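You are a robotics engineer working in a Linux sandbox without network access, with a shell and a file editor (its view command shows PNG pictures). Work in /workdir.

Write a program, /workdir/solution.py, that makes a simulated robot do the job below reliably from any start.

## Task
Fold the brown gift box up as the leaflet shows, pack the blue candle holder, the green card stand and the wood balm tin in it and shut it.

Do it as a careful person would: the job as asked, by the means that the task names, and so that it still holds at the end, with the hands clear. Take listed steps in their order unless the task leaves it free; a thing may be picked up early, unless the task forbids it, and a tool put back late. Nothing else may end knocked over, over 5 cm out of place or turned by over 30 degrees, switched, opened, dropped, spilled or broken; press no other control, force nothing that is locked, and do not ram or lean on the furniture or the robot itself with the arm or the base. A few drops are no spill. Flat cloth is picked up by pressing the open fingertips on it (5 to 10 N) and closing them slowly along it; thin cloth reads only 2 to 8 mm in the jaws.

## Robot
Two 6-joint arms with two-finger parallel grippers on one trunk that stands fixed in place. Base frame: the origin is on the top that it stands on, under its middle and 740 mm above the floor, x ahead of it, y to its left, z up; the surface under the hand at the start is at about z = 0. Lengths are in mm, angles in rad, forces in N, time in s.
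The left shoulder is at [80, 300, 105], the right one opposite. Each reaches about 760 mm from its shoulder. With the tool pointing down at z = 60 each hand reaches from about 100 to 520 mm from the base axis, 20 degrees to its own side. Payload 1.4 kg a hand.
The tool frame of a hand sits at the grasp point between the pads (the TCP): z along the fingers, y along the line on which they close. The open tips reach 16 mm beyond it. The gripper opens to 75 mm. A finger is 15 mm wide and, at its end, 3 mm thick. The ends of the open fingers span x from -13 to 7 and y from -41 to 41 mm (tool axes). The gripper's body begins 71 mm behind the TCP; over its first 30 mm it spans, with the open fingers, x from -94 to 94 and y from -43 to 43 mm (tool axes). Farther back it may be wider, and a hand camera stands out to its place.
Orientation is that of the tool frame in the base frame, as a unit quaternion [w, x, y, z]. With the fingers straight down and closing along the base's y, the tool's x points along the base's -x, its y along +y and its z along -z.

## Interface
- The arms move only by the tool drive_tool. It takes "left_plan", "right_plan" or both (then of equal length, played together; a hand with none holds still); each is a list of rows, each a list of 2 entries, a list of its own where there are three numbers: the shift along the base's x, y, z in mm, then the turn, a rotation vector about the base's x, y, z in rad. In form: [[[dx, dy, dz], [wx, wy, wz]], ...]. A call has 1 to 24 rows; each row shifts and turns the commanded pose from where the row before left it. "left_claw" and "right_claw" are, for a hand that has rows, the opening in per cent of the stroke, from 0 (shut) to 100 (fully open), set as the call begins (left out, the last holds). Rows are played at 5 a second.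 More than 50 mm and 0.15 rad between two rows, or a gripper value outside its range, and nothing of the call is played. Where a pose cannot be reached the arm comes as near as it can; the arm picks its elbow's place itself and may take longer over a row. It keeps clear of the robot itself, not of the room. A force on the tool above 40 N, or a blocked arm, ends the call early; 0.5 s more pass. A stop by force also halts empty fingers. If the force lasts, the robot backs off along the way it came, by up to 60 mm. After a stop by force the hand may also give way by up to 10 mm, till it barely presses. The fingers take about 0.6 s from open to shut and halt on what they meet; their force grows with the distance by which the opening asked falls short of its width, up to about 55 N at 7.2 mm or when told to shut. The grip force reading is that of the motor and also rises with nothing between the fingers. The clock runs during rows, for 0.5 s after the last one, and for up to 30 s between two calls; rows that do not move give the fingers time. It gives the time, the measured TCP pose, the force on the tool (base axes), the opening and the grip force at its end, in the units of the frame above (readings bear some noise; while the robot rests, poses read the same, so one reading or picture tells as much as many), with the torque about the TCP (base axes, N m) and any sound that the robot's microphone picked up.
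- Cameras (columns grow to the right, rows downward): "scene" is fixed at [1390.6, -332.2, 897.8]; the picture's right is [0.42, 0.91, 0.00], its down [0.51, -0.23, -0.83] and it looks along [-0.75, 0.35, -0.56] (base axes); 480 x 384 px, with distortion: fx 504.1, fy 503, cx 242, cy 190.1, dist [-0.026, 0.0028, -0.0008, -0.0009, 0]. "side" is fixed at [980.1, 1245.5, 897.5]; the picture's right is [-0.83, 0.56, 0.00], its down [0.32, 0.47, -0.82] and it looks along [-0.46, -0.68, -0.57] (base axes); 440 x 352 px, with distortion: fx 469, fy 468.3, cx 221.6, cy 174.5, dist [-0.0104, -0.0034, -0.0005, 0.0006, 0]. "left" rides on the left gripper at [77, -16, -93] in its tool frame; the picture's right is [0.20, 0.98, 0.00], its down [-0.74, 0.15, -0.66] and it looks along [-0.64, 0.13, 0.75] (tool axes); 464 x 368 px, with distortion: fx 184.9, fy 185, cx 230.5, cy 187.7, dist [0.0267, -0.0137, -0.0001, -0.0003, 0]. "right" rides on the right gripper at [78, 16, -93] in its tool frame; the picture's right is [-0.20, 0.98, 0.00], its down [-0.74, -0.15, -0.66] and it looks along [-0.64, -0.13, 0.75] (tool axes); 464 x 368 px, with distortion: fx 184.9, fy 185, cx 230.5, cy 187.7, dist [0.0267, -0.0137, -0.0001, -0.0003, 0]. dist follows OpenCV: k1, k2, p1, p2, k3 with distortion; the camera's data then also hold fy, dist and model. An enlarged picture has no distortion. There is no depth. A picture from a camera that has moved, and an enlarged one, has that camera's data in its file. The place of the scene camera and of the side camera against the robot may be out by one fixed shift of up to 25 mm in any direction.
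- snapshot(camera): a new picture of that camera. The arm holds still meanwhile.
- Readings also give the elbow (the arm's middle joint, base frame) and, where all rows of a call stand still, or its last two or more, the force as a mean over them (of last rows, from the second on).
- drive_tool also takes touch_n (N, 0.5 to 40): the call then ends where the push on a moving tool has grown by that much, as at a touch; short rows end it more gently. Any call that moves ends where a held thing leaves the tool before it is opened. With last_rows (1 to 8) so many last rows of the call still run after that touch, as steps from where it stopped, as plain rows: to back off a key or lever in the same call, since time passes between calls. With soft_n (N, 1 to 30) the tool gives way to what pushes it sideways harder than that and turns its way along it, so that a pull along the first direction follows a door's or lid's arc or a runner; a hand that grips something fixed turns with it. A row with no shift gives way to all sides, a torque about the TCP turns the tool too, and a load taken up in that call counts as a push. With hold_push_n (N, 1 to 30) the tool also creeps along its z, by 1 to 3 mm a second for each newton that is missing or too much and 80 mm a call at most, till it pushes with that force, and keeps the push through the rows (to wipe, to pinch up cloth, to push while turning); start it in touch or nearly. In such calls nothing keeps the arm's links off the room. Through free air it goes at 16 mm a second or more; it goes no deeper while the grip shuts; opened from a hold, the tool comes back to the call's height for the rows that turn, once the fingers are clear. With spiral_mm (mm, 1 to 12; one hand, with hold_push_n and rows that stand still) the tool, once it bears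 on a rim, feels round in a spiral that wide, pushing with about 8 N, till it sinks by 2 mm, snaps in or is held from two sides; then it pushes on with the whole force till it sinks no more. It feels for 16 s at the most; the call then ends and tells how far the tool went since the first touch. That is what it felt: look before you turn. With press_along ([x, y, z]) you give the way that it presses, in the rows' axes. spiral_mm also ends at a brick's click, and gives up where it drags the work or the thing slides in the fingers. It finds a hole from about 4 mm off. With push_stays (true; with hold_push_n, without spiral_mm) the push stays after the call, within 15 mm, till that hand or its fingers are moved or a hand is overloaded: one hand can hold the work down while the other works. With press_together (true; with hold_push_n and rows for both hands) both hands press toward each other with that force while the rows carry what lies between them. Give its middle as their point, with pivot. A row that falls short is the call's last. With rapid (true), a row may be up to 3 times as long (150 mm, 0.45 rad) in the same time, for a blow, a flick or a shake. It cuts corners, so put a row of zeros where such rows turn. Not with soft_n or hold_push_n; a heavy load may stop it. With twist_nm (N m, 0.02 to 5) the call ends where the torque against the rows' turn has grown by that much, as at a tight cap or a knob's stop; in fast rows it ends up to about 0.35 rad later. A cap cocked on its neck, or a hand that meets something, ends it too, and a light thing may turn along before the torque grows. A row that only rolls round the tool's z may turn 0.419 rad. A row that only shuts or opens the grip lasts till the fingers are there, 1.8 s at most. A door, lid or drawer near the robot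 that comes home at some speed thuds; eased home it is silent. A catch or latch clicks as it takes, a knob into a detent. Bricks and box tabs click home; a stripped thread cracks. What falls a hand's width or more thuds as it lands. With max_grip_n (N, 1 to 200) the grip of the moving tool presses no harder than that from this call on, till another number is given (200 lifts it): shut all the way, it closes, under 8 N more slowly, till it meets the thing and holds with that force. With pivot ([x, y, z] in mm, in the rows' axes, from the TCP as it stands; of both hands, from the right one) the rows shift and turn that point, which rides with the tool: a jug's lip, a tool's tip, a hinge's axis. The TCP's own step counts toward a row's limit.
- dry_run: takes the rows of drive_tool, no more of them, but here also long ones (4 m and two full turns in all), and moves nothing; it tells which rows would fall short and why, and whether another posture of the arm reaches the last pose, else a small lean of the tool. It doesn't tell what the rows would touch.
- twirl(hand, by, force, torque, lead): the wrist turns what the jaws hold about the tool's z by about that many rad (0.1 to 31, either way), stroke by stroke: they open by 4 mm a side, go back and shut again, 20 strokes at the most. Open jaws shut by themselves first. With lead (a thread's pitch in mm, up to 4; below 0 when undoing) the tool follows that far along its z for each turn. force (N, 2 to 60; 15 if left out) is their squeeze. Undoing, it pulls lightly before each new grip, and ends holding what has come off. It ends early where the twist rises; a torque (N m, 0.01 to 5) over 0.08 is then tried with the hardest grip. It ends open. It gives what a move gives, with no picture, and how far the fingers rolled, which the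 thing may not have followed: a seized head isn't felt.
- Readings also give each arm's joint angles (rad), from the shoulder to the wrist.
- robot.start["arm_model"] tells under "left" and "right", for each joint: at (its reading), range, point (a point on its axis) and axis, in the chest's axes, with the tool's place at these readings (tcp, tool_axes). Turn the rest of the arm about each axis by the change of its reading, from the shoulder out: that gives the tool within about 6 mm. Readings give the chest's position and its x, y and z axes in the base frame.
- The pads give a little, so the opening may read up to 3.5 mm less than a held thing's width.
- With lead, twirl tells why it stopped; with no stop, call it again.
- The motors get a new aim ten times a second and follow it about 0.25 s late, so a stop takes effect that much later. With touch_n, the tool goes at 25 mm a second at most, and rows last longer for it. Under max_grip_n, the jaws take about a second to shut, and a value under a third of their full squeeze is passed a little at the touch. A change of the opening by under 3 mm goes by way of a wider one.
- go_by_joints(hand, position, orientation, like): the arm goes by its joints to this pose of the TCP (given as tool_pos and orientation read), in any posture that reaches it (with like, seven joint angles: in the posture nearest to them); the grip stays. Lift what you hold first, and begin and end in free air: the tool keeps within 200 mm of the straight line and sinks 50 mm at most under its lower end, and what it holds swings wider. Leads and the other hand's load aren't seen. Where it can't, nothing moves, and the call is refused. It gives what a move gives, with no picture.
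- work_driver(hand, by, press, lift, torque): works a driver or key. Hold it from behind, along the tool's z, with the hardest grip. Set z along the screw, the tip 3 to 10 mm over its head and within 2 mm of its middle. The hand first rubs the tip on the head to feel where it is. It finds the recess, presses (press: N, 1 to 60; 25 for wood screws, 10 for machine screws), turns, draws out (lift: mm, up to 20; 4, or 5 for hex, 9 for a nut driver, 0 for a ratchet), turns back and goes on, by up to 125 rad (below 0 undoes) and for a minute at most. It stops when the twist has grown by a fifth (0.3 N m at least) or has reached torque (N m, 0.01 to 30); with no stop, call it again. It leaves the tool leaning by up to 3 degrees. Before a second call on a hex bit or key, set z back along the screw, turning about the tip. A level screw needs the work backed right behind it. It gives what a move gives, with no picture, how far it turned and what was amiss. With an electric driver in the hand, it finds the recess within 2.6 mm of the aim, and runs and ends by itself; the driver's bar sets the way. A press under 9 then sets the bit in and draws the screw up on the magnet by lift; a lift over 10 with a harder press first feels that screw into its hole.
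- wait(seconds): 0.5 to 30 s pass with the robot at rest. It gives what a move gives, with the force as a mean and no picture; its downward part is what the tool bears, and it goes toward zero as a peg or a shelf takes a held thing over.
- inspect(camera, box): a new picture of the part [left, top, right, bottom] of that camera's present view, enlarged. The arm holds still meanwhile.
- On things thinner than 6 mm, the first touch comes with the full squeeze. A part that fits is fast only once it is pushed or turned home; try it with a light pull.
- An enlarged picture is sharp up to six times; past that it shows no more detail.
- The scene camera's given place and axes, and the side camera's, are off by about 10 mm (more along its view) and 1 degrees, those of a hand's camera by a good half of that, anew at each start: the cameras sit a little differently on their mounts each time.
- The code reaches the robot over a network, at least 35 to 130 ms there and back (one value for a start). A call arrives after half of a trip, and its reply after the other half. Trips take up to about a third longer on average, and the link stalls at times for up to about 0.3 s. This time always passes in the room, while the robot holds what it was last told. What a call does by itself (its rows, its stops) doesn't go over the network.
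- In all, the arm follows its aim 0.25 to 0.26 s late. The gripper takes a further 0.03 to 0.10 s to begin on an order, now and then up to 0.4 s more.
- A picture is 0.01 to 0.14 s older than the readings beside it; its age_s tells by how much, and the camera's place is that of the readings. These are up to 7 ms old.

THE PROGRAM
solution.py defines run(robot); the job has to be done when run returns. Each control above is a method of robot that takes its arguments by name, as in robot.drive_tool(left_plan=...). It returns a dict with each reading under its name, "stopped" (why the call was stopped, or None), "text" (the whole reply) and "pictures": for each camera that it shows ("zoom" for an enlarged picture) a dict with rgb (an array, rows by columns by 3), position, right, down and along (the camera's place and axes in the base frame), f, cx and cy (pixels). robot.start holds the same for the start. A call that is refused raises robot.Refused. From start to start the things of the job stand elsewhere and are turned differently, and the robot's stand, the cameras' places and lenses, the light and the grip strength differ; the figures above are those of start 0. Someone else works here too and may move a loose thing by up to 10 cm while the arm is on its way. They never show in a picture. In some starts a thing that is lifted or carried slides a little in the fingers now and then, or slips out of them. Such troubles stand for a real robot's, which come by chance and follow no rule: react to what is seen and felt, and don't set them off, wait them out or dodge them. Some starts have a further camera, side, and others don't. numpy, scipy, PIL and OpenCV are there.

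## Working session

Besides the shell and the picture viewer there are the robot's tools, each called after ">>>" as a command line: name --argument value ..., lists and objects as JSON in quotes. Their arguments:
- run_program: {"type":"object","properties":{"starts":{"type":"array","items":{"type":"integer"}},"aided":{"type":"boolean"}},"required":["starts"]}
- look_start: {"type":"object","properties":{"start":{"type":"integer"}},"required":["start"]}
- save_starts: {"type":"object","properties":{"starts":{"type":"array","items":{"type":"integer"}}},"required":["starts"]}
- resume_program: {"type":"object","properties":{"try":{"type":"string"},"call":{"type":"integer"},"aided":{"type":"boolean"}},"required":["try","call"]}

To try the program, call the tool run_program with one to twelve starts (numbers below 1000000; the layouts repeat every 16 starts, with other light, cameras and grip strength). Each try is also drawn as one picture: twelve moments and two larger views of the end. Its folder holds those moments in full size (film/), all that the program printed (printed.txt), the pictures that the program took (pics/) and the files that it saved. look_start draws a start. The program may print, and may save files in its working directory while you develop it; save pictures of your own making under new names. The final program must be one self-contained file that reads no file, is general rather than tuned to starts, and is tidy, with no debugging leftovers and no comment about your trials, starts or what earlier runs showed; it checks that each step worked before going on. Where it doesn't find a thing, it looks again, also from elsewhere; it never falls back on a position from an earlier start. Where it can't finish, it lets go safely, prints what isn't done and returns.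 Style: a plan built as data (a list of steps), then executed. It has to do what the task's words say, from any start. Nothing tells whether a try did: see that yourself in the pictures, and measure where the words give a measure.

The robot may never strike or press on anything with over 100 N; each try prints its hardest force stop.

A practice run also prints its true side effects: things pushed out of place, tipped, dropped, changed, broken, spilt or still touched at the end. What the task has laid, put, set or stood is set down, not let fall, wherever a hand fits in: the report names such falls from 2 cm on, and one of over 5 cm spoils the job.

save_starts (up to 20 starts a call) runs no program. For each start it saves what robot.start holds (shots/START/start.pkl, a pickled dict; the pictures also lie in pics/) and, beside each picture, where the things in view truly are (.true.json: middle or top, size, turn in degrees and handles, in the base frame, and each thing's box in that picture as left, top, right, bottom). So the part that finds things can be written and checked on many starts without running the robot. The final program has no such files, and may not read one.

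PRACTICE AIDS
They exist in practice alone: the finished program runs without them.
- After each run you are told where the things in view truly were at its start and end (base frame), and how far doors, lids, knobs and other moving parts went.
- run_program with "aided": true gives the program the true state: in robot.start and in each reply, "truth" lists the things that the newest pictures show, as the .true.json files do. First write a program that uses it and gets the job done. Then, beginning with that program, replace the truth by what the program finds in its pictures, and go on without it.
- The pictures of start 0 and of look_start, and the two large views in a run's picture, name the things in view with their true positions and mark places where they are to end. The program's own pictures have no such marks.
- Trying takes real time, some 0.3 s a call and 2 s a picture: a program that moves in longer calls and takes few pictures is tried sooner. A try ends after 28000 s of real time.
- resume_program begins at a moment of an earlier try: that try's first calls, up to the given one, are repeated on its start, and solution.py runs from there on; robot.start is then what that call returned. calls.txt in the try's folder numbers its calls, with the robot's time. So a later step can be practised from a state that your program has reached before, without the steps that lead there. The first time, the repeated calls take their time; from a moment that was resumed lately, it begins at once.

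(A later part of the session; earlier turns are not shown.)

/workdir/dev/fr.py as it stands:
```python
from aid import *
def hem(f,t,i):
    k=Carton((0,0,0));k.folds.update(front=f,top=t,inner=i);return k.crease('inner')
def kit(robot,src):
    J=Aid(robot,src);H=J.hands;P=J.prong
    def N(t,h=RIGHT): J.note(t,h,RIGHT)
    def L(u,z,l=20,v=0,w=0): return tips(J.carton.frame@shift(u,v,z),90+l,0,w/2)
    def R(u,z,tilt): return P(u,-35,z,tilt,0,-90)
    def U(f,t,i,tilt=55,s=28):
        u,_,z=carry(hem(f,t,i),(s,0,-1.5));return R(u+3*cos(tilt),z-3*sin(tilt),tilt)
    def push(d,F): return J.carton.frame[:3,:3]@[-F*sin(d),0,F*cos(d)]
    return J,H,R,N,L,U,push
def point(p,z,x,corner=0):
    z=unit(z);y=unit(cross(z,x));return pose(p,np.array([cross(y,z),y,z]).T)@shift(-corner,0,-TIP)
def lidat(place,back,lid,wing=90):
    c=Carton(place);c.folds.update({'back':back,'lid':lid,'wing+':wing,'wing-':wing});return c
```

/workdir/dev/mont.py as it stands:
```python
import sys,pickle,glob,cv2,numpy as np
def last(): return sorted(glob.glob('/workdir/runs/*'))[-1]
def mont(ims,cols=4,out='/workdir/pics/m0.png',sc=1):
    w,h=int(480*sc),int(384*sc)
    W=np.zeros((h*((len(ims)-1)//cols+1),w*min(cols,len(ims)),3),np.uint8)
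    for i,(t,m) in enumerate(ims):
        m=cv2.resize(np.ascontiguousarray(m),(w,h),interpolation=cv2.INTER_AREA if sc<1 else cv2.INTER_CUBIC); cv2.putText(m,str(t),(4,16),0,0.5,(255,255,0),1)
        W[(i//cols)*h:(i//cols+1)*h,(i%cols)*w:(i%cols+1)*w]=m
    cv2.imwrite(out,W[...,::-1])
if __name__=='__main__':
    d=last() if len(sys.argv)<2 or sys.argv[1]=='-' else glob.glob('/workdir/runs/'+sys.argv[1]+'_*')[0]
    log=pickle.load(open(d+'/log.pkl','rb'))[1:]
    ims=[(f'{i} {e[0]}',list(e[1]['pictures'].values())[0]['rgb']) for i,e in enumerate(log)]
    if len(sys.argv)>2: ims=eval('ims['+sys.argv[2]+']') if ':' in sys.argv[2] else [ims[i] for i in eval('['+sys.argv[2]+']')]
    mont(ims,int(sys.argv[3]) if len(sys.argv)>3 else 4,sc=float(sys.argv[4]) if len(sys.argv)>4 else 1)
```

```bash
cd /workdir; for n in 057 058 059 060 061 062; do echo "#### $n"; cat runs/${n}_start5/solution.py; done; echo; cat runs/017_start8/solution.py
```

```text
#### 057
import sys; sys.path.insert(0,'/workdir/dev')
from fr import *
@guarded
def run(robot):
    J,H,R,N0,L,U,push=kit(robot,'055_start5')
    def N(t,h=LEFT,z=1):
        J.g.tag=t
        if z: J.zoom((-80,0,60),480,('scene',))
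        J.note(t,h,'scene');J.g.log.pop()
    F=J.carton.frame;M=F[:3,:3]
    def RT(p): return point(carry(F,p),M@(-.75,-.85,-1),M@(1,-.5,0))
    H.swing(RIGHT,RT((-205,15,90)),claw=0);H.move(RIGHT,RT((-205,15,10)));H.move(RIGHT,RT((-205,15,5)),force=(0,0,-12),pace=4);N('pin',RIGHT)
    for s in(1,-1):
        def at(a,z=28): return point(carry(F,(-78.4-36*cos(a)-8*sin(a),s*(86.5-36*sin(a)+8*cos(a)),z)),-Z,M@(sin(hd),-s*cos(hd),0))
        hd=130
        H.swing(LEFT,at(45,75),claw=0);H.move(LEFT,at(45),pace=15)
        H.move(LEFT,*[(at(a),M@(sin(a),-s*cos(a),0)*(1.5 if a<170 else 4)) for a in stages(45,178,8)]);N('swept')
        H.move(LEFT,*[at(a) for a in stages(178,70,12)],at(70,75));N('off',z=0)
    H.move(RIGHT,RT((-205,15,80)),RT((-205,135,80)))
    H.swing(LEFT,L(30,75,0,-30));H.move(LEFT,L(30,9,0,-30));H.move(LEFT,L(30,4,0,-30),force=(0,0,-22),pace=4)
    J.look();F=J.carton.frame
    def W(b,w=100,out=0): return RT(carry(lidat((0,0,0),b,0,w).crease('wing+'),(25,20,-4.5-out)))
    H.move(RIGHT,W(0,70,25));H.move(RIGHT,W(0),force=M@(0,-3,0),pace=6);N('wing',RIGHT)
    b0=0
    for b1 in(20,50,92):
        H.move(RIGHT,*[(W(b),M@(1.5*sin(b),-3,1.5*cos(b))) for b in stages(b0,b1,4)]);N(f'b{b1}',RIGHT);b0=b1
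    H.move(RIGHT,*[(W(b),M@(0,-3,0)) for b in stages(b0,38,6)]);H.move(RIGHT,W(38,70,25),pace=8);N('rest',RIGHT)
    H.move(LEFT,L(30,90,0,-30));N('free')
#### 058
import sys; sys.path.insert(0,'/workdir/dev')
from fr import *
@guarded
def run(robot):
    J,H,R,N0,L,U,push=kit(robot,'057_start5')
    def N(t,h=LEFT,z=1):
        J.g.tag=t
        if z: J.zoom((-80,0,60),480,('side',))
        J.note(t,h,'scene');J.g.log.pop()
    F=J.carton.frame;M=F[:3,:3]
    def RT(p): return point(carry(F,p),M@(-.45,-.6,-1),M@(1,-.4,0))
    def LT(p): return point(carry(F,p),M@(-.4,.4,-1),M@(0,1,0),5)
    H.move(RIGHT,shift(0,-150,40)@H.goals[RIGHT]);H.swing(LEFT,LT((-200,-80,100)))
    H.swing(RIGHT,RT((78,72,100)),claw=0);H.move(RIGHT,RT((78,72,58)));H.move(RIGHT,RT((78,72,53)),force=(0,0,-16),pace=4);N('pin',RIGHT)
    for s in(1,):
        def at(a,z=32): return point(carry(F,(-78.4-36*cos(a)-8*sin(a),s*(86.5-36*sin(a)+8*cos(a)),z)),-Z,M@(sin(hd),-s*cos(hd),0))
        hd=88
        H.swing(LEFT,at(45,75),claw=0);H.move(LEFT,at(45),pace=15)
        H.move(LEFT,*[(at(a),M@(sin(a),-s*cos(a),0)*(1.5 if a<170 else 3)) for a in stages(45,178,8)]);N('swept')
        H.move(LEFT,*[at(a) for a in stages(178,70,12)],at(70,75));N('off',z=0)
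    J.look();F=J.carton.frame
    def W(b,w=100,out=0): return LT(carry(lidat((0,0,0),b,0,w).crease('wing-'),(25,-20,-1.5-out)))
    H.swing(LEFT,shift(z=60)@W(0,70,15))
    H.move(LEFT,W(0,70,15));H.move(LEFT,W(0),force=M@(0,3,0),pace=6);N('wing')
    b0=0
    for b1 in(8,20,50,92):
        H.move(LEFT,*[(W(b),M@(1.5*sin(b),3,1.5*cos(b))) for b in stages(b0,b1,3)]);N(f'b{b1}');b0=b1
        if J.g.folds['back']<b1/2: break
    else:
        H.move(LEFT,*[(W(b),M@(0,3,0)) for b in stages(b0,38,6)]);H.move(LEFT,W(38,70,25),pace=8);N('rest');return
    H.move(LEFT,shift(z=40)@H.goals[LEFT]);J.look()
    def G(b,out=16): return tips(lidat(J.carton.place,b,0).crease('wing-',0)@shift(y=10),72,out,0,roll,pitch)
    pitch,roll=J.pick(LEFT,[(p,r) for p in(15,-15) for r in(90,-90)],lambda p,r:[tips(lidat(J.carton.place,b,0).crease('wing-',0)@shift(y=10),72,16,0,r,p) for b in(0,80)])
    J.g.p(pitch,roll,[H.arms[LEFT].room(G(b)).round() for b in(0,40,80,90)])
    H.swing(LEFT,G(0,60),claw=28);H.move(LEFT,G(0),pace=15);H.claw(LEFT,0);H.wait();N('grasp');b0=0
    for b1 in(20,50,80):
        H.move(LEFT,*[G(b) for b in stages(b0,b1,5)]);N(f'g{b1}');b0=b1
    H.move(LEFT,*[G(b) for b in stages(b0,35,6)]);H.claw(LEFT,28);H.move(LEFT,G(35,60));N('rest')
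#### 059
import sys; sys.path.insert(0,'/workdir/dev')
from fr import *
@guarded
def run(robot):
    J,H,R,N0,L,U,push=kit(robot,'058_start5')
    def N(t,h=LEFT,z=1):
        J.g.tag=t
        if z: J.zoom((-60,0,60),420,('side',))
        J.note(t,h,'scene');J.g.log.pop()
    H.move(RIGHT,shift(z=50)@H.goals[RIGHT]);H.swing(RIGHT,held(H.arms[RIGHT],(330,-280,170),25,0,0))
    J.look();F=J.carton.frame;M=F[:3,:3]
    def grip(x,y,z,a): return on_table(x,y,a)@shift(z=z)@turn(Y,-30 if w==49 else -20)@shift(-4,0,6)@DOWN
    for p,a,w,(u,v) in(((324,-17),-36,54,(30,33)),((409,-26),-96,42,(0,-38)),((494,-34),-38,49,(-35,33))):
        x,y,_=carry(J.E.G,(*p,0));bx,by,_=carry(F,(u,v,0));b=J.carton.place[2]+180
        H.swing(LEFT,grip(x,y,90,a),claw=75);J.g.snapshot(camera=LEFT);H.move(LEFT,grip(x,y,19,a),pace=20);H.claw(LEFT,0,max_grip_n=40);H.wait();N('grip',z=0)
        H.move(LEFT,grip(x,y,80,a),grip(bx,by,80,b));N('over',z=0);H.move(LEFT,grip(bx,by,18,b),pace=15);H.claw(LEFT,w+10,max_grip_n=200);H.move(LEFT,grip(bx,by,90,b))
    N('packed');J.look();F=J.carton.frame;M=F[:3,:3]
    def W(h,b,l,w=100,out=0,fw=0):
        c=lidat((fw,0,0),b,l,w)
        if h==LEFT: return point(carry(F@c.crease('wing-'),(25,-15,-1.5-out)),M@(-.4,.4,-1),M@(0,1,0),5)
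        return point(carry(F@c.crease('wing+'),(25,15,-4.5-out)),M@(-.6,-.9,-1),M@(1,-.5,0))
    def both(S,f=3,pace=8): H.play({h:H.route(h,[W(h,*s) for s in S],M@(0,f*k,0),pace) for h,k in((LEFT,1),(RIGHT,-1))})
    b0=J.carton.folds['back']
    for h in(LEFT,RIGHT): H.swing(h,shift(z=60)@W(h,b0,1,70,20),claw=0)
    both([(b0,1,70,15)],0,20);both([(b0,1,100)],3,5);N('squeeze');J.note('r',RIGHT,'scene');J.g.log.pop()
    for b1 in(45,90):
        both([(b,5) for b in stages(b0,b1,3)]);N(f'b{b1}');b0=b1
        if J.g.folds['back']<30: return
    l0=5
    for l1 in(25,40,52,62):
        both([(90,l,100,0,min(6,l/4)) for l in stages(l0,l1,3)]);N(f'l{l1}');l0=l1
#### 060
import sys; sys.path.insert(0,'/workdir/dev')
from fr import *
@guarded
def run(robot):
    J,H,R,N0,L,U,push=kit(robot,'059_start5')
    def N(t,h=LEFT,z='side'):
        J.g.tag=t
        if z: J.zoom((-20,0,70),360,(z,))
        J.note(t,h,'scene');J.g.log.pop()
    J.move_carton((320,210,-170));b0=J.carton.folds['back']
    if J.g.last['t']>648 and 'Fake' not in str(robot): J.look()
    def G(b,out=16): return tips(lidat(J.carton.place,b,b/20).crease('wing-',0)@shift(y=10),72,out,0,-90,25)
    H.swing(LEFT,G(b0,60),claw=28);H.move(LEFT,G(b0),pace=15);H.claw(LEFT,0);H.wait()
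    H.move(LEFT,*[G(b) for b in stages(b0,84,5)],force=(0,0,-1.5));N('up');J.carton.folds['back']=84;J.carton=J.E.truth(J.carton)
    def K(c,v=60,d=2): return point(carry(c.crease('lid'),(92,-v,d)),c.crease('lid')[:3,:3]@(-sin(20),cos(20),0),-c.crease('lid')[:3,0])
    c=J.carton;M=c.frame[:3,:3]
    H.swing(RIGHT,K(c,135,11),claw=40);H.move(RIGHT,K(c,100,11));H.move(RIGHT,K(c,60,11),pace=8);N('in',RIGHT,'scene')
    H.move(RIGHT,K(c,60,2),claw=0,pace=4);H.wait();N('clamp',RIGHT,'scene')
    H.claw(LEFT,28);H.move(LEFT,G(84,55));N('alone',RIGHT,0);c=J.carton=J.E.truth(J.carton);M=c.frame[:3,:3];P=c.place
    hold=inverse(c.crease('lid'))@H.arms[RIGHT].true_tool();J.g.p(hold[:3,3],hold[2,:3]*57)
    def C(b,l): return shift(z=-1)@lidat(P,b,l).crease('lid')@hold
    def W(l,w=102,out=0): return point(carry(lidat(P,90,l,w).crease('wing-'),(30,-10,-1.5-out)),M@(-.3,.4,-1),M@(0,1,0),5)
    def Fl(l,w=104,out=0): return point(carry(lidat(P,90,l).crease('flap',w),(22,28,-1.5-out)),M@(-.55,0,-1),M@(0,-1,0))@shift(y=3)
    b0,l0=c.folds['back'],c.folds['lid']
    H.move(RIGHT,C(90,l0),*[C(90,l) for l in stages(l0,28,4)]);N('l28',RIGHT)
    H.swing(LEFT,shift(z=30)@W(28,55,20),claw=0);H.move(LEFT,W(28,55,8))
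    def both(ls,f,F): H.play({LEFT:H.route(LEFT,[f(l) for l in ls],M@F,8),RIGHT:H.route(RIGHT,[C(90,l) for l in ls],-M@F,8)})
    both([28],W,(0,2.5,0));N('wing in');both(stages(28,52,2.5),W,(0,2.5,0));N('l52')
    H.move(LEFT,W(52,70,15),shift(z=90)@W(52,70,15));H.move(RIGHT,*[C(90,l) for l in stages(52,66,4)]);N('l66',RIGHT)
    H.swing(LEFT,shift(z=50)@Fl(66,50,15));H.move(LEFT,Fl(66,50,8),Fl(66,75));both([66],Fl,(-2.5,0,0));N('flap in');both(stages(66,79,2),Fl,(-2.5,0,0));N('l79')
    def T(l,up=0): return point(carry(lidat(P,90,l).crease('lid'),(135,25,-1.5-up)),M@(-.2,0,-1),M@(0,-1,0))
    H.move(LEFT,Fl(79,90,12),shift(z=40)@Fl(79,90,12),T(79,15));H.move(LEFT,T(79),force=(0,0,-1),pace=6);N('held')
    H.claw(RIGHT,14);H.move(RIGHT,H.goals[RIGHT]@shift(z=-45),pace=10);N('out')
    H.move(LEFT,T(90),force=(0,0,-8),pace=5);N('shut');H.move(LEFT,T(90,10),T(90,70),pace=10);N('free');H.wait(10);N('10s')
#### 061
import sys; sys.path.insert(0,'/workdir/dev')
from fr import *
@guarded
def run(robot):
    J,H,R,N0,L,U,push=kit(robot,'060_start5')
    def N(t,h=LEFT,z='side'):
        J.g.tag=t
        if z: J.zoom((-20,0,70),360,(z,))
        J.note(t,h,'scene');J.g.log.pop();J.carton=J.E.truth(J.carton)
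    def K(c,v=60,d=2): return point(carry(c.crease('lid'),(86,-v,d)),c.crease('lid')[:3,:3]@(-sin(12),cos(12),0),-c.crease('lid')[:3,0])
    c=J.carton;M=c.frame[:3,:3]
    H.swing(RIGHT,K(c,135,11),claw=40);H.move(RIGHT,K(c,100,11));H.move(RIGHT,K(c,62,11),pace=8);H.move(RIGHT,K(c,48,5),claw=24,pace=4)
    H.move(RIGHT,K(c,46,3),claw=0,pace=4);H.wait();N('clamp',RIGHT,0)
    def at(b,l,w=90): return lidat(J.carton.place,b,l,w)
    def C(b,l): return shift(z=-1)@at(b,l).crease('lid')@hold
    def W(l,w=102,out=0): return point(carry(at(90,l,w).crease('wing-'),(30,-10,-1.5-out)),M@(-.3,.4,-1),M@(0,1,0),5)
    def Fl(l,w=104,out=0): return point(carry(at(90,l).crease('flap',w),(22,28,-1.5-out)),M@(-.55,0,-1),M@(0,-1,0))@shift(y=3)
    def again(b,l):
        if 'Fake' in str(robot): J.carton=at(b,l)
        h=inverse(J.carton.crease('lid'))@H.arms[RIGHT].true_tool();J.g.p('   hold',carry(h,16*Z),h[:3,2]*57);return h
    H.claw(LEFT,28);H.move(LEFT,H.goals[LEFT]@shift(z=-40));H.move(LEFT,pose(M@(0,-28,10))@H.goals[LEFT],claw=0);H.swing(LEFT,shift(z=10)@W(28,55,22));N('alone',RIGHT);hold=again(70,15)
    b0,l0=J.carton.folds['back'],J.carton.folds['lid']
    H.move(RIGHT,*[C(b0+(90-b0)*k,l0+(28-l0)*k) for k in stages(0,1,.12)]);N('l28',RIGHT);hold=again(90,28)
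    H.move(LEFT,W(28,55,8))
    def both(ls,f,F): H.play({LEFT:H.route(LEFT,[f(l) for l in ls],M@F,8),RIGHT:H.route(RIGHT,[C(90,l) for l in ls],-M@F,8)})
    both([28],W,(0,2,0));N('wing in');both(stages(28,52,2.5),W,(0,2,0));N('l52')
    H.move(LEFT,W(52,70,15),shift(z=90)@W(52,70,15));H.move(RIGHT,*[C(90,l) for l in stages(52,66,4)]);N('l66',RIGHT);hold=again(90,66)
    H.swing(LEFT,shift(z=50)@Fl(66,50,15));H.move(LEFT,Fl(66,50,8),Fl(66,75));both([66],Fl,(-2,0,0));N('flap in');both(stages(66,79,2),Fl,(-2,0,0));N('l79')
    def T(l,up=0): return point(carry(at(90,l).crease('lid'),(135,25,-1.5-up)),M@(-.2,0,-1),M@(0,-1,0))
    H.move(LEFT,Fl(79,90,12),shift(z=40)@Fl(79,90,12),T(79,15));H.move(LEFT,T(79),force=(0,0,-1),pace=6);N('held',z=0)
    H.claw(RIGHT,14);H.move(RIGHT,H.goals[RIGHT]@shift(z=-55),pace=10);N('out')
    H.move(LEFT,T(90),force=(0,0,-8),pace=5);N('shut');H.move(LEFT,T(90,10),T(90,90),pace=10);N('free');H.wait(10);N('10s',z=0)
#### 062
import sys; sys.path.insert(0,'/workdir/dev')
from fr import *
@guarded
def run(robot):
    J,H,R,N0,L,U,push=kit(robot,'061_start5')
    def N(t,h=LEFT,z='side'):
        J.g.tag=t
        if z: J.zoom((0,0,50),300,(z,))
        J.note(t,h,'scene');J.g.log.pop();J.carton=J.E.truth(J.carton)
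    M=J.carton.frame[:3,:3]
    def at(b,l,w=90): return lidat(J.carton.place,b,l,w)
    def T(l,up=0): return point(carry(at(90,l).crease('lid'),(135,25,-1.5-up)),M@(-.2,0,-1),M@(0,-1,0))
    N('held',z='scene')
    g=shift(z=10)@H.goals[RIGHT];H.move(RIGHT,g,g,claw=32,pace=4,force=(0,0,-1.5));N('open',RIGHT,'scene')
    H.move(RIGHT,shift(z=-4)@g@shift(z=-15),pace=8,force=(0,0,-1.5));N('15',RIGHT,0)
    H.move(RIGHT,shift(z=-8)@g@shift(z=-30),pace=8,force=(0,0,-1.5));N('30',RIGHT,0)
    H.move(RIGHT,g@shift(z=-60),pace=10);N('out')
    H.move(LEFT,T(90),force=(0,0,-8),pace=5);N('shut');H.move(LEFT,T(90,30),pace=5);H.move(LEFT,T(90,100));N('free');H.wait(10);N('10s')

import sys; sys.path.insert(0,'/workdir/dev')
from sol import *
from spy import Spy
def held(arm,p,out,side,roll):
    b=arm.points[0]; az=np.degrees(np.arctan2(p[1]-b[1],p[0]-b[0]))
    return shift(*p)@turn(Z,az)@turn(Y,-out)@turn(X,side)@turn(Z,roll)@DOWN
VL=[(460, 370, 170, 25, -40, -90), (410, 300, 130, 0, 20, -115), (300, 220, 130, 10, 40, -105), (340, 210, 110, 30, 0, -40), (450, 240, 140, 15, 25, 5), (470, 270, 140, 15, 5, -5), (330, 380, 110, 30, -35, 50), (340, 240, 120, 15, -45, 100), (400, 180, 90, -5, -15, 110), (350, 310, 100, 30, 15, 50), (460, 130, 150, 25, 40, 85), (380, 280, 110, 55, 0, 110)]
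VR=[(310, 130, 180, 50, 35, 90), (540, 120, 170, 50, 35, 90), (290, 190, 160, 30, 30, 75), (380, 140, 120, 20, -5, 80), (280, 170, 90, 20, -30, 65), (350, 190, 100, 35, -25, 60), (440, 120, 120, 50, 45, -90), (320, 80, 170, 30, 35, -110), (320, 100, 160, 15, 10, -110), (370, 200, 200, 45, -25, -105), (320, 120, 140, 65, -10, -95), (320, 90, 150, 75, 40, -110)]
def run(robot):
    g=Spy(robot); H=Hands(g)
    for h,V in((LEFT,VL),(RIGHT,VR)):
        a=H.arms[h]
        for v in V:
            H.swing(h,held(a,v[:3],*v[3:]),claw=75); H.wait(); g.tag=h; g.snapshot(camera=h)
            g.p(v,np.degrees(a.joints-a.aim).round(2).tolist(),difference(a.forward(a.aim),a.forward(a.joints))[:3],a.force)
        if h==LEFT: H.swing(h,held(a,(420,480,160),20,0,0))
    g.save()
```

```bash
cd /workdir; for n in 055 057 061 062; do echo "#### $n"; cut -c1-130 runs/${n}_start5/out.txt; done; echo; cat runs/055_start5/solution.py; cat runs/037_start5/solution.py;  cut -c1-130 runs/037_start5/out.txt
```

```text
#### 055
[ -5.  -4.  25. -17.   3.   5.] [ -4. -11.  35. -21.  -1.   0.]
hover t452 l lag -2 3 4 F 4 -2 0 o43 | 221 224 -170 t0 be+=63 be-=64 flap=77 front=89 fe+=90 fe-=90 inner=86 side+=90 side-=90 top
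grip t455 l lag -4 -1 -4 F -2 1 23 o28 | 221 224 -170 t0 wing+=50
lean t458 l lag -2 -7 -15 F -1 0 22 o4 | 221 223 -170 t0 wing+=131
raised t463 l lag -1 2 1 F 4 -2 -2 o50 | 220 224 -170 t0 wing+=69
[ -9.  -0.  15. -17. -12.   0.] [-5.  0.  3. -3.  0. -1.]
hover t467 l lag 0 2 1 F -1 0 0 o52 | 220 224 -170 t0 
grip t470 l lag -2 1 -3 F -1 -2 19 o47 | 220 224 -170 t0 
lean t473 l lag -2 2 -4 F -3 -0 17 o35 | 220 223 -170 t0 wing-=69
raised t477 l lag -1 2 -0 F -1 -0 -1 o59 | 219 223 -170 t0 wing-=31
[ -8.  -2.  17. -13. -10.   0.] [-12.  -7.  20. -13.  -8.  -2.]
hover t481 l lag -2 3 2 F 1 -1 1 o47 | 219 223 -170 t0 
grip t484 l lag -3 5 -2 F -3 1 20 o34 | 219 223 -170 t0 wing-=44
lean t488 l lag -3 15 -16 F -7 2 15 o3 | 219 221 -170 t0 flap=75 wing-=134
raised t492 l lag -1 2 1 F 0 1 -1 o54 | 217 221 -171 t0 wing-=72
real 88
#### 057
pin t502 r lag 3 -0 -8 F 3 4 18 o0 | 217 221 -171 t0 be+=63 be-=64 flap=75 front=89 fe+=90 fe-=90 inner=86 side+=90 side-=90 top=9
  !! 503.3 ['left hand : row 4 (row 4: the arm would meet the other arm; short by 6.0 mm and 0.017 rad)']
swept t509 l lag -80 -14 3 F -25 -26 5 o0 | 217 221 -171 t0 
off t512 l lag -8 -4 -3 F -1 -1 -4 o0 | 217 221 -171 t0 
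swept t520 l lag -4 -1 -0 F -3 6 5 o0 | 218 225 -171 t0 be-=172
off t524 l lag -2 2 -1 F 0 0 -1 o0 | 218 225 -171 t0 be-=90
wing t534 r lag 1 -3 3 F 2 4 1 o0 | 218 225 -171 t0 wing+=106
b20 t536 r lag 2 -10 11 F 2 2 -1 o0 | 218 226 -171 t0 wing+=69
  !! 538.0 ['right hand : row 4 (row 4: the arm would meet the other arm; short by 10.0 mm and 0.0 rad)']
b50 t538 r lag 0 0 0 F -3 -2 -0 o0 | 218 226 -171 t0 
  !! 539.0 ['right hand : row 1 (row 1: the arm would meet the other arm; short by 17.0 mm and 0.017 rad)']
b92 t539 r lag 0 0 0 F -3 -2 -0 o0 | 218 226 -171 t0 
  !! 539.9 ['right hand : row 1 (row 1: the arm would meet the other arm; short by 33.0 mm and 0.017 rad)']
rest t542 r lag 0 -2 -2 F -3 -2 -0 o0 | 218 226 -171 t0 
free t544 l lag 1 2 1 F 0 0 -1 o0 | 218 226 -171 t0 
real 92
#### 061
clamp t680 r lag 1 3 -1 F 1 6 0 o5 | 302 220 -172 t0 back=66 be+=89 be-=90 flap=75 front=89 fe+=90 fe-=90 inner=86 lid=18 side+=90
alone t687 r lag 3 1 -1 F 0 1 1 o5 | 300 225 -173 t0 lid=16 wing-=72
   hold [ 86.1 -58.3   2.5] [-12.5  55.6   1.7]
l28 t690 r lag 0 -0 1 F -3 -2 -0 o5 | 301 226 -174 t0 back=90 lid=28
   hold [ 86.5 -58.3   2.1] [-11.8  55.7   1.9]
wing in t692 l lag -2 0 1 F -1 -4 -0 o0 | 300 228 -174 t1 wing-=105
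l52 t695 l lag -1 1 -1 F -2 -2 0 o0 | 301 228 -175 t0 lid=51
l66 t698 r lag 1 -0 1 F -1 1 2 o5 | 301 229 -175 t0 lid=65 wing-=88
   hold [ 87.3 -59.    3. ] [-12.   55.7   1.6]
flap in t706 l lag 1 -2 1 F 2 0 2 o0 | 303 228 -176 t0 flap=114 lid=67
l79 t708 l lag -1 -1 2 F 2 0 1 o0 | 308 226 -178 t0 lid=78
held t712 l lag -1 0 1 F -2 1 1 o0 | 303 227 -177 t0 flap=97
out t716 l lag -3 2 1 F -1 1 1 o0 | 296 179 -179 t0 back=89 flap=95 wing+=150
shut t719 l lag -7 -30 11 F -2 -7 20 o0 | 295 177 -177 t0 lid=84 wing+=172
free t722 l lag -3 -0 0 F 2 -1 -1 o0 | 294 177 -177 t0 back=86 flap=92 lid=82 wing+=152
10s t733 l lag -3 -0 1 F -0 -1 0 o0 | 294 177 -177 t0 
real 232
#### 062
held t713 l lag -1 1 1 F -1 1 1 o0 | 303 227 -177 t0 back=90 be+=90 be-=90 flap=97 front=89 fe+=90 fe-=90 inner=86 lid=78 side+=90
open t715 r lag -1 1 -0 F 1 -1 -1 o32 | 303 227 -177 t0 wing+=156
15 t716 r lag 2 -1 1 F -2 -3 0 o32 | 302 223 -179 t0 flap=95 wing+=142
30 t717 r lag 2 -2 3 F -2 -3 -0 o32 | 302 222 -179 t0 back=89 wing+=109
out t719 l lag -3 2 1 F -2 -1 2 o0 | 302 222 -179 t0 wing+=103
shut t722 l lag 3 1 -4 F -1 1 2 o0 | 302 222 -179 t0 back=90 flap=90 lid=90
free t725 l lag -0 -0 -0 F 3 0 -2 o0 | 302 222 -179 t0 
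10s t736 l lag -1 0 0 F 1 -1 -0 o0 | 302 222 -179 t0 
real 66

import sys; sys.path.insert(0,'/workdir/dev')
from fr import *
@guarded
def run(robot):
    J,H,R,N0,L,U,push=kit(robot,'054_start5')
    def N(t,h=LEFT): J.g.tag=t;J.note(t);J.g.log.pop();J.carton=J.E.truth()
    st=H.settle
    def settle(s):
        A=H.arms[s];e=A.aim-A.joints;st(s);J.g.p((e*1000).round(),((A.aim-A.joints)*1000).round())
    H.settle=settle
    for w,al in(('wing+',(-14,)),('wing-',(14,))):
        for i in range(3):
            J.raise_flap(w,al,52);N('raised')
            if J.carton.folds[w]>43: break
import sys; sys.path.insert(0,'/workdir/dev')
from aid import *
def run(robot):
    J=Aid(robot);H=J.hands
    H.swing(RIGHT,J.prong(220,0,80),claw=40);H.move(RIGHT,J.prong(150,0,8));H.move(RIGHT,J.prong(150,0,3),force=(0,0,-18),pace=4);J.note('pin',RIGHT)
    for name,last in(('side-',165),('side+',153)):
        J.look();crease=J.carton.crease(name,0);crease=crease@shift(y=25*np.sign(crease[:3,1]@J.carton.frame[:3,0]))
        def on(a,l=90,s=41,r=None): return tips(crease@turn(Y,-a)@shift(s,0,-CARD/2)@turn(Y,a),l,0,3,r or roll)
        roll,=J.pick(LEFT,[(90,),(-90,)],lambda r:[on(a,r=r) for a in(60,160)])
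        def push(h,F): return crease[:3,:3]@[-h,0,-F]
        H.swing(LEFT,shift(z=40)@on(45),claw=0);H.move(LEFT,on(45))
        H.move(LEFT,*[(on(a),push(3*min(1,(a-60)/50),max(0,a-90)/10)) for a in stages(60,130,8)],pace=8);J.note('130')
        for a,F in((140,10),(147,15),(153,18),(159,20),(165,22)):
            if a<=last: H.move(LEFT,(on(a),push(3,F)),pace=4);J.note(str(a))
        H.move(LEFT,*[(on(a),push(2*(a-90)/60,0)) for a in stages(150,80,10)],pace=10);H.move(LEFT,shift(z=30)@on(70));J.note('off')
    J.zoom(cams=('scene',))
    J.g.save()
pin t101 r lag 9 -4 -17 F 9 0 26 o39 | 373 325 -104 t0 side+=73 side-=73
130 t106 l lag 2 4 1 F -1 -4 1 o0 | 374 325 -104 t0 side-=131
140 t107 l lag 3 1 -1 F 1 -4 8 o0 | 374 325 -104 t0 be-=-4 fe-=-4 side-=139
147 t108 l lag 3 -0 -0 F 2 -4 18 o0 | 374 325 -104 t0 be-=-12 fe-=-11 side-=143
153 t110 l lag 4 -1 -0 F 2 -3 22 o0 | 374 325 -104 t0 be-=-21 fe-=-20 side-=147
159 t111 l lag 4 -3 -0 F 2 -4 27 o0 | 374 325 -104 t0 be-=-28 fe-=-28 side-=150
165 t112 l lag 4 -5 1 F 2 -5 35 o0 | 374 325 -104 t0 be-=-37 fe-=-37 side-=152
off t115 l lag 2 1 -2 F 0 0 -2 o0 | 374 325 -104 t0 be-=-18 fe-=-18 side-=87
130 t124 l lag 1 -3 -4 F -1 5 2 o0 | 374 325 -104 t0 side+=133
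140 t126 l lag 1 -2 -3 F -1 4 12 o0 | 374 325 -104 t0 be+=-5 fe+=-5 side+=139
147 t127 l lag 1 -1 -3 F -1 3 19 o0 | 374 325 -104 t0 be+=-13 fe+=-12 side+=143
153 t128 l lag 2 -2 -3 F -2 3 24 o0 | 374 325 -104 t0 be+=-21 fe+=-21 side+=147
off t132 l lag 2 2 2 F 1 -4 -1 o0 | 374 325 -104 t0 be+=-8 fe+=-8 side+=83
real 50
```

View /workdir/start0/pics/000_scene.png

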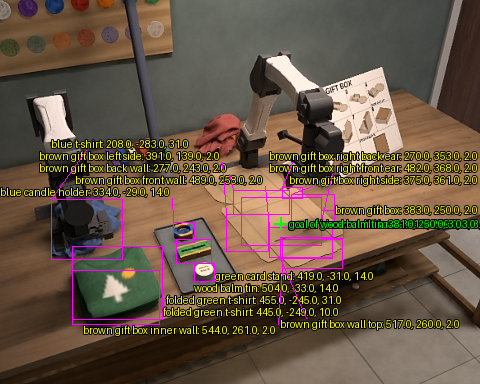

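```bash
cd /workdir; python3 -c "
import sys;sys.path.insert(0,'dev')
from mont import *
ims=[]
for n in (3,6,12,2,8,15):
    st=pickle.load(open(f'shots/{n}/start.pkl','rb'))
    ims.append((n,st['pictures']['scene']['rgb']))
    print(n,list(st['pictures']),np.round(st['pictures']['scene']['position']))
mont(ims,3)
for n in range(20):
    st=pickle.load(open(f'shots/{n}/start.pkl','rb'));print(n,len(st['pictures']),np.round(st['pictures']['scene']['position']),end=';')
"
```

```text
3 ['scene', 'right', 'left', 'side'] [  11. -265.  921.]
6 ['scene', 'right', 'left', 'side'] [1048. 1577. 1022.]
12 ['scene', 'right', 'left', 'side'] [  30. -312.  894.]
2 ['scene', 'right', 'left', 'side'] [1092. 1160.  890.]
8 ['scene', 'right', 'left', 'side'] [ 856. -447.  724.]
15 ['scene', 'right', 'left', 'side'] [ 739. -199.  981.]
0 4 [1391. -332.  898.];1 4 [ 326. -407.  891.];2 4 [1092. 1160.  890.];3 4 [  11. -265.  921.];4 4 [ 631. -442.  782.];5 4 [ 726. -217.  958.];6 4 [1048. 1577. 1022.];7 4 [1430. 1223. 1042.];8 4 [ 856. -447.  724.];9 4 [ 933. 1139.  994.];10 4 [ 657. -368.  885.];11 4 [ 796. -348.  858.];12 4 [  30. -312.  894.];13 4 [ 403. -405.  928.];14 4 [ 819. -384.  789.];15 4 [ 739. -199.  981.];16 4 [1077. -192.  776.];17 4 [ 798. -392. 1221.];18 4 [ 880. 1634. 1115.];19 4 [  88. -405.  842.];
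```

View /workdir/pics/m0.png

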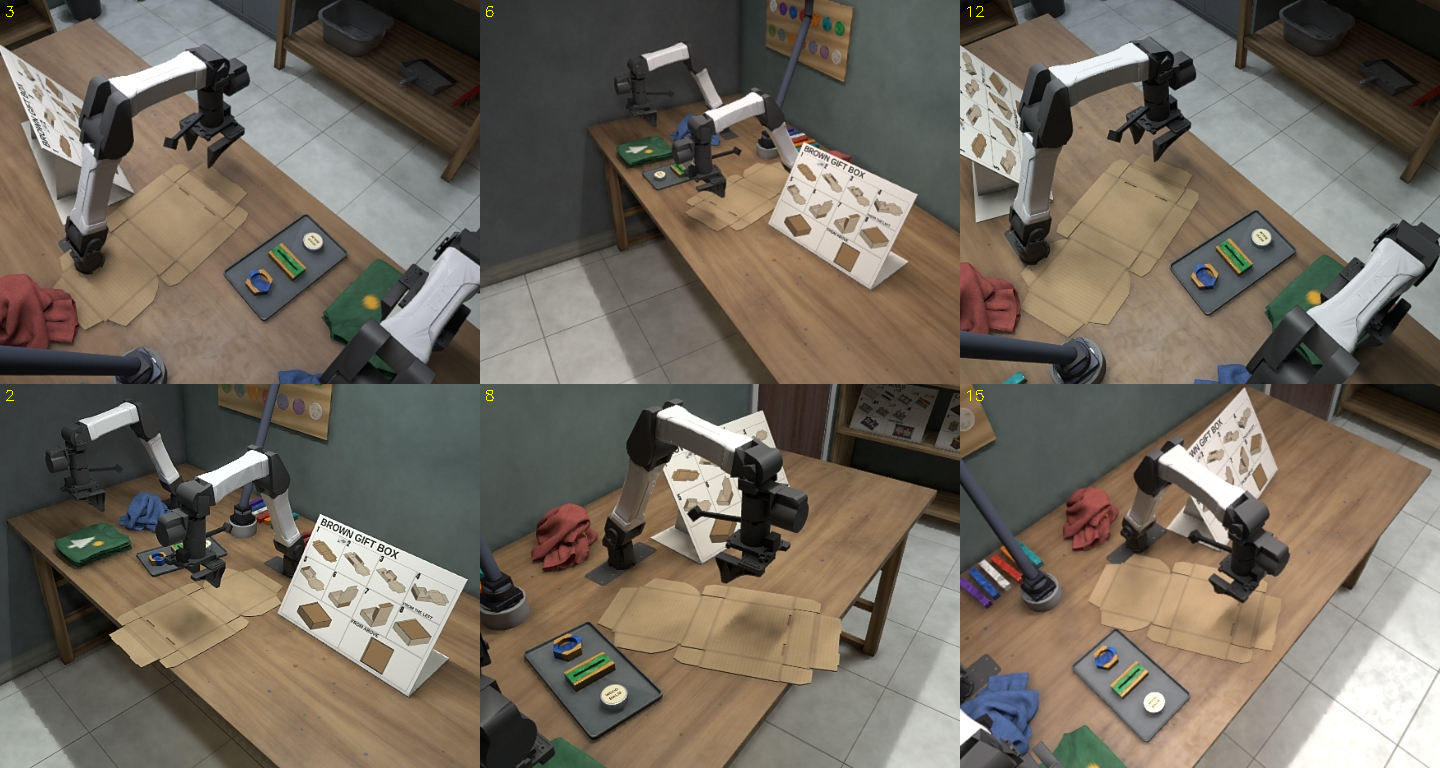

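```bash
cd /workdir; cat runs/*/out.txt | grep '!!' | sed 's/[0-9.]\+/N/g' | cut -c1-230 | sort | uniq -c | sort -rn | head -20; df -h . | tail -1; du -sh runs; ls runs/062_start5 runs/062_start5/pics | head -30; free -g | head -2; nproc
python3 - <<'E'
import pickle,glob
seen=set()
for f in sorted(glob.glob('/workdir/runs/0[2-6]*/log.pkl')):
    for e in pickle.load(open(f,'rb'))[1:]:
        r=e[2]
        if r.get('stopped') and str(r['stopped'])[:25] not in seen: seen.add(str(r['stopped'])[:25]);print(f[14:24],repr(r['stopped']),[l for l in r['text'].split('\n') if not l.startswith(('left_','right_','chest'))])
r=pickle.load(open('/workdir/runs/062_start5/log.pkl','rb'))[-1]
print(r[2].keys(), len(r[2].get('truth') or []), r[1].keys(), list(r[1]['pictures'].values())[0].keys())
E
```

```text
     22   !! N ['left hand out of reach, approached as far as the arm can: row N (row N: the arm would meet the other arm; short by N mm and N rad)']
     18   !! ["stopped in row N (right hand): the force on the tool changed by as much as was asked; the commanded pose now lies on the row's line, as far along as the tool got"]
     16   !! ["stopped in row N (left hand): the force on the tool changed by as much as was asked; the commanded pose now lies on the row's line, as far along as the tool got"]
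     14   !! N ['left hand out of reach, approached as far as the arm can: row N (row N: joint N at its end (N is at the shoulder); short by N mm and N rad)']
      5   !! ["right hand out of reach, approached as far as the arm can: row N (row N: the arm can't take that pose from this posture; short by N mm and N rad)"]
      5   !! N ['stopped in row N (right hand): the force on the tool passed its limit at N N  me']
      4   !! N ['left hand : row N (row N: joint N at its end (N is at the shoulder); short by N mm and N rad)']
      3   !! N ['stopped in row N (left hand): the force on the tool passed its limit at N N (the readings are from after the stop); the commanded pose is now the mea']
      3   !! N ['stopped in row N (left hand): the force on the tool passed its limit at N N  mea']
      3   !! N ['right hand : row N (row N: the arm would meet the other arm; short by N mm and N rad)']
      2   !! N ['left hand : row N (row N: the arm would meet the other arm; short by N mm and N rad)']
      1   !! ['stopped in row N (left hand): the force on the tool passed its limit at N N (the readings are from after the stop); the commanded pose is now the measured one']
      1   !! N ['stopped in row N (right hand): the held thing left the tool; the commanded pose is now the measured one']
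      1   !! N ['stopped in row N (right hand): the force on the tool passed its limit at N N  m']
      1   !! N ['stopped in row N (left hand): the held thing left the tool; the commanded pose is now the measured one']
      1   !! N ['stopped in row N (left hand): the arm was blocked; the commanded pose is now the measured one']
      1   !! N ['right hand out of reach, approached as far as the arm can: row N (row N: the arm would meet the other arm; short by N mm and N rad)']
      1   !! N ['left hand out of reach, approached as far as the arm can: row N (row N: joint N at its end (N is at the shoulder); short by N mm and N rad)', 'stopped in row N (left hand): the force on the tool passed its limit at N N (t
      1   !! N ['heard: click, click']
/dev/vda        252G  2.5G   79G   4% /
1.1G	runs
runs/062_start5:
aims.pkl
calls.txt
film
film.png
log.pkl
out.txt
pics
printed.txt
solution.py

runs/062_start5/pics:
750_scene.json
750_scene.png
751_scene.json
751_scene.png
753_left.json
753_left.png
754_scene.json
754_scene.png
755_zoom.json
755_zoom.png
756_scene.json
756_scene.png
758_zoom.json
758_zoom.png
759_scene.json
759_scene.png
761_scene.json
761_scene.png
               total        used        free      shared  buff/cache   available
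Mem:               3           0           3           0           0           3
2
026_start5 'stopped in row 2 (right hand): the force on the tool passed its limit at 40 N (the readings are from after the stop); the commanded pose is now the measured one' ['t: 179.3', "right joints allow a turn about the tool's z of: [0.698, -3.316]", 'stops so far: 2, the hardest at 43 N', 'stopped in row 2 (right hand): the force on the tool passed its limit at 40 N (the readings are from after the stop); the commanded pose is now the measured one']
041_start5 'stopped in row 1 (right hand): the force on the tool passed its limit at 40 N (the readings are from after the stop); the commanded pose is now the measured one' ['t: 257.5', "right joints allow a turn about the tool's z of: [0.698, -1.047]", 'stops so far: 1, the hardest at 40 N', 'stopped in row 1 (right hand): the force on the tool passed its limit at 40 N (the readings are from after the stop); the commanded pose is now the measured one']
049_start5 'stopped in row 14 (right hand): the force on the tool passed its limit at 41 N (the readings are from after the stop); the commanded pose is now the measured one' ['t: 320.6', "right joints allow a turn about the tool's z of: [3.665, -0.349]", 'stops so far: 1, the hardest at 41 N', 'stopped in row 14 (right hand): the force on the tool passed its limit at 41 N (the readings are from after the stop); the commanded pose is now the measured one']
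dict_keys(['stopped', 'text', 't', 'left_tool_pos', 'left_orientation', 'left_contact_force', 'left_mean force', 'left_wrist_torque', 'left_opening', 'left_gripper_force', 'left_joint angles', 'left_elbow', 'right_tool_pos', 'right_orientation', 'right_contact_force', 'right_mean force', 'right_wrist_torque', 'right_opening', 'right_gripper_force', 'right_joint angles', 'right_elbow', 'chest position', 'chest axes', 'truth', 'pictures']) 16 dict_keys(['stopped', 'text', '7.29 times; it has an f, cx and cy of its own', 'truth', 'pictures']) dict_keys(['position', 'right', 'down', 'along', 'f', 'cx', 'cy', 'age_s', 'rgb'])
```

```bash
cd /workdir; python3 - <<'E'
import pickle,glob
L=pickle.load(open('/workdir/runs/061_start5/log.pkl','rb'))[1:]
for e in L[:6]:
    f=lambda r:{t['name'][15:]:t.get('now',t['centre']) for t in r.get('truth',[]) if t['name'][15:] in('lid','back wall','left lid wing','')}
    print(e[0],f(e[2]),f(e[1]))
print([t['name'] for t in L[0][1]['truth']])
print([t for t in L[0][1]['truth'] if 'gift' not in t['name']][:2])
print(L[0][1]['truth'][0])
E
head -5 runs/062_start5/calls.txt; tail -3 runs/062_start5/calls.txt; cat runs/062_start5/printed.txt | cut -c1-400
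```

```text
alone {'': [341.0, 196.0, 13.0], 'left lid wing': 71.7, 'lid': 15.8, 'back wall': 67.5} {'': [300.0, 225.0, 2.0], 'left lid wing': 71.7, 'lid': 15.8, 'back wall': 67.5}
l28 {'': [301.0, 226.0, 2.0], 'left lid wing': 71.7, 'lid': 27.4, 'back wall': 90.5} {'': [301.0, 226.0, 2.0], 'left lid wing': 71.7, 'lid': 27.4, 'back wall': 90.5}
wing in {'': [409.0, -26.0, 6.0], 'left lid wing': 105.2, 'lid': 27.7, 'back wall': 90.5} {'': [409.0, -26.0, 6.0], 'left lid wing': 105.2, 'lid': 27.7, 'back wall': 90.5}
l52 {'': [409.0, -26.0, 6.0], 'left lid wing': 104.7, 'lid': 50.8, 'back wall': 90.5} {'': [162.0, 637.0, 133.0], 'left lid wing': 104.7, 'lid': 50.9, 'back wall': 90.5}
l66 {'': [162.0, 637.0, 133.0], 'lid': 64.8, 'left lid wing': 87.5, 'back wall': 90.5} {'': [409.0, -26.0, 6.0], 'lid': 64.8, 'left lid wing': 87.5, 'back wall': 90.5}
flap in {'': [409.0, -26.0, 6.0], 'lid': 66.9, 'left lid wing': 87.5, 'back wall': 89.6} {'': [409.0, -26.0, 6.0], 'lid': 66.9, 'left lid wing': 87.5, 'back wall': 89.6}
['brown gift box', 'blue candle holder', 'brown gift box inside', 'green card stand', 'brown gift box right lid wing', 'brown gift box left lid wing', 'brown gift box lid', 'brown gift box lid flap', 'brown gift box right back ear', 'brown gift box left side', 'brown gift box back wall', 'brown gift box left back ear', 'brown gift box right side', 'brown gift box wall top', 'brown gift box inner wall', 'brown gift box front wall']
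[{'name': 'blue candle holder', 'centre': [276.0, 187.0, 13.0], 'size': [62.0, 54.0, 20.0], 'yaw': 128.0, 'tilt': 0, 'foot_top_z': [3.0, 23.0]}, {'name': 'green card stand', 'centre': [298.0, 263.0, 13.0], 'size': [85.0, 42.0, 19.0], 'yaw': -172.0, 'tilt': 0, 'foot_top_z': [3.0, 22.0]}]
{'name': 'brown gift box', 'centre': [300.0, 225.0, 2.0], 'size': [173.0, 163.0, 3.0], 'yaw': -83.0, 'tilt': 0, 'foot_top_z': [0.0, 3.0]}
1 0.1 s snapshot
2 1.2 s wait
3 1.2 s snapshot
4 2.7 s drive_tool
5 4.1 s drive_tool
699 736.0 s wait
700 736.1 s inspect
701 736.2 s snapshot
```

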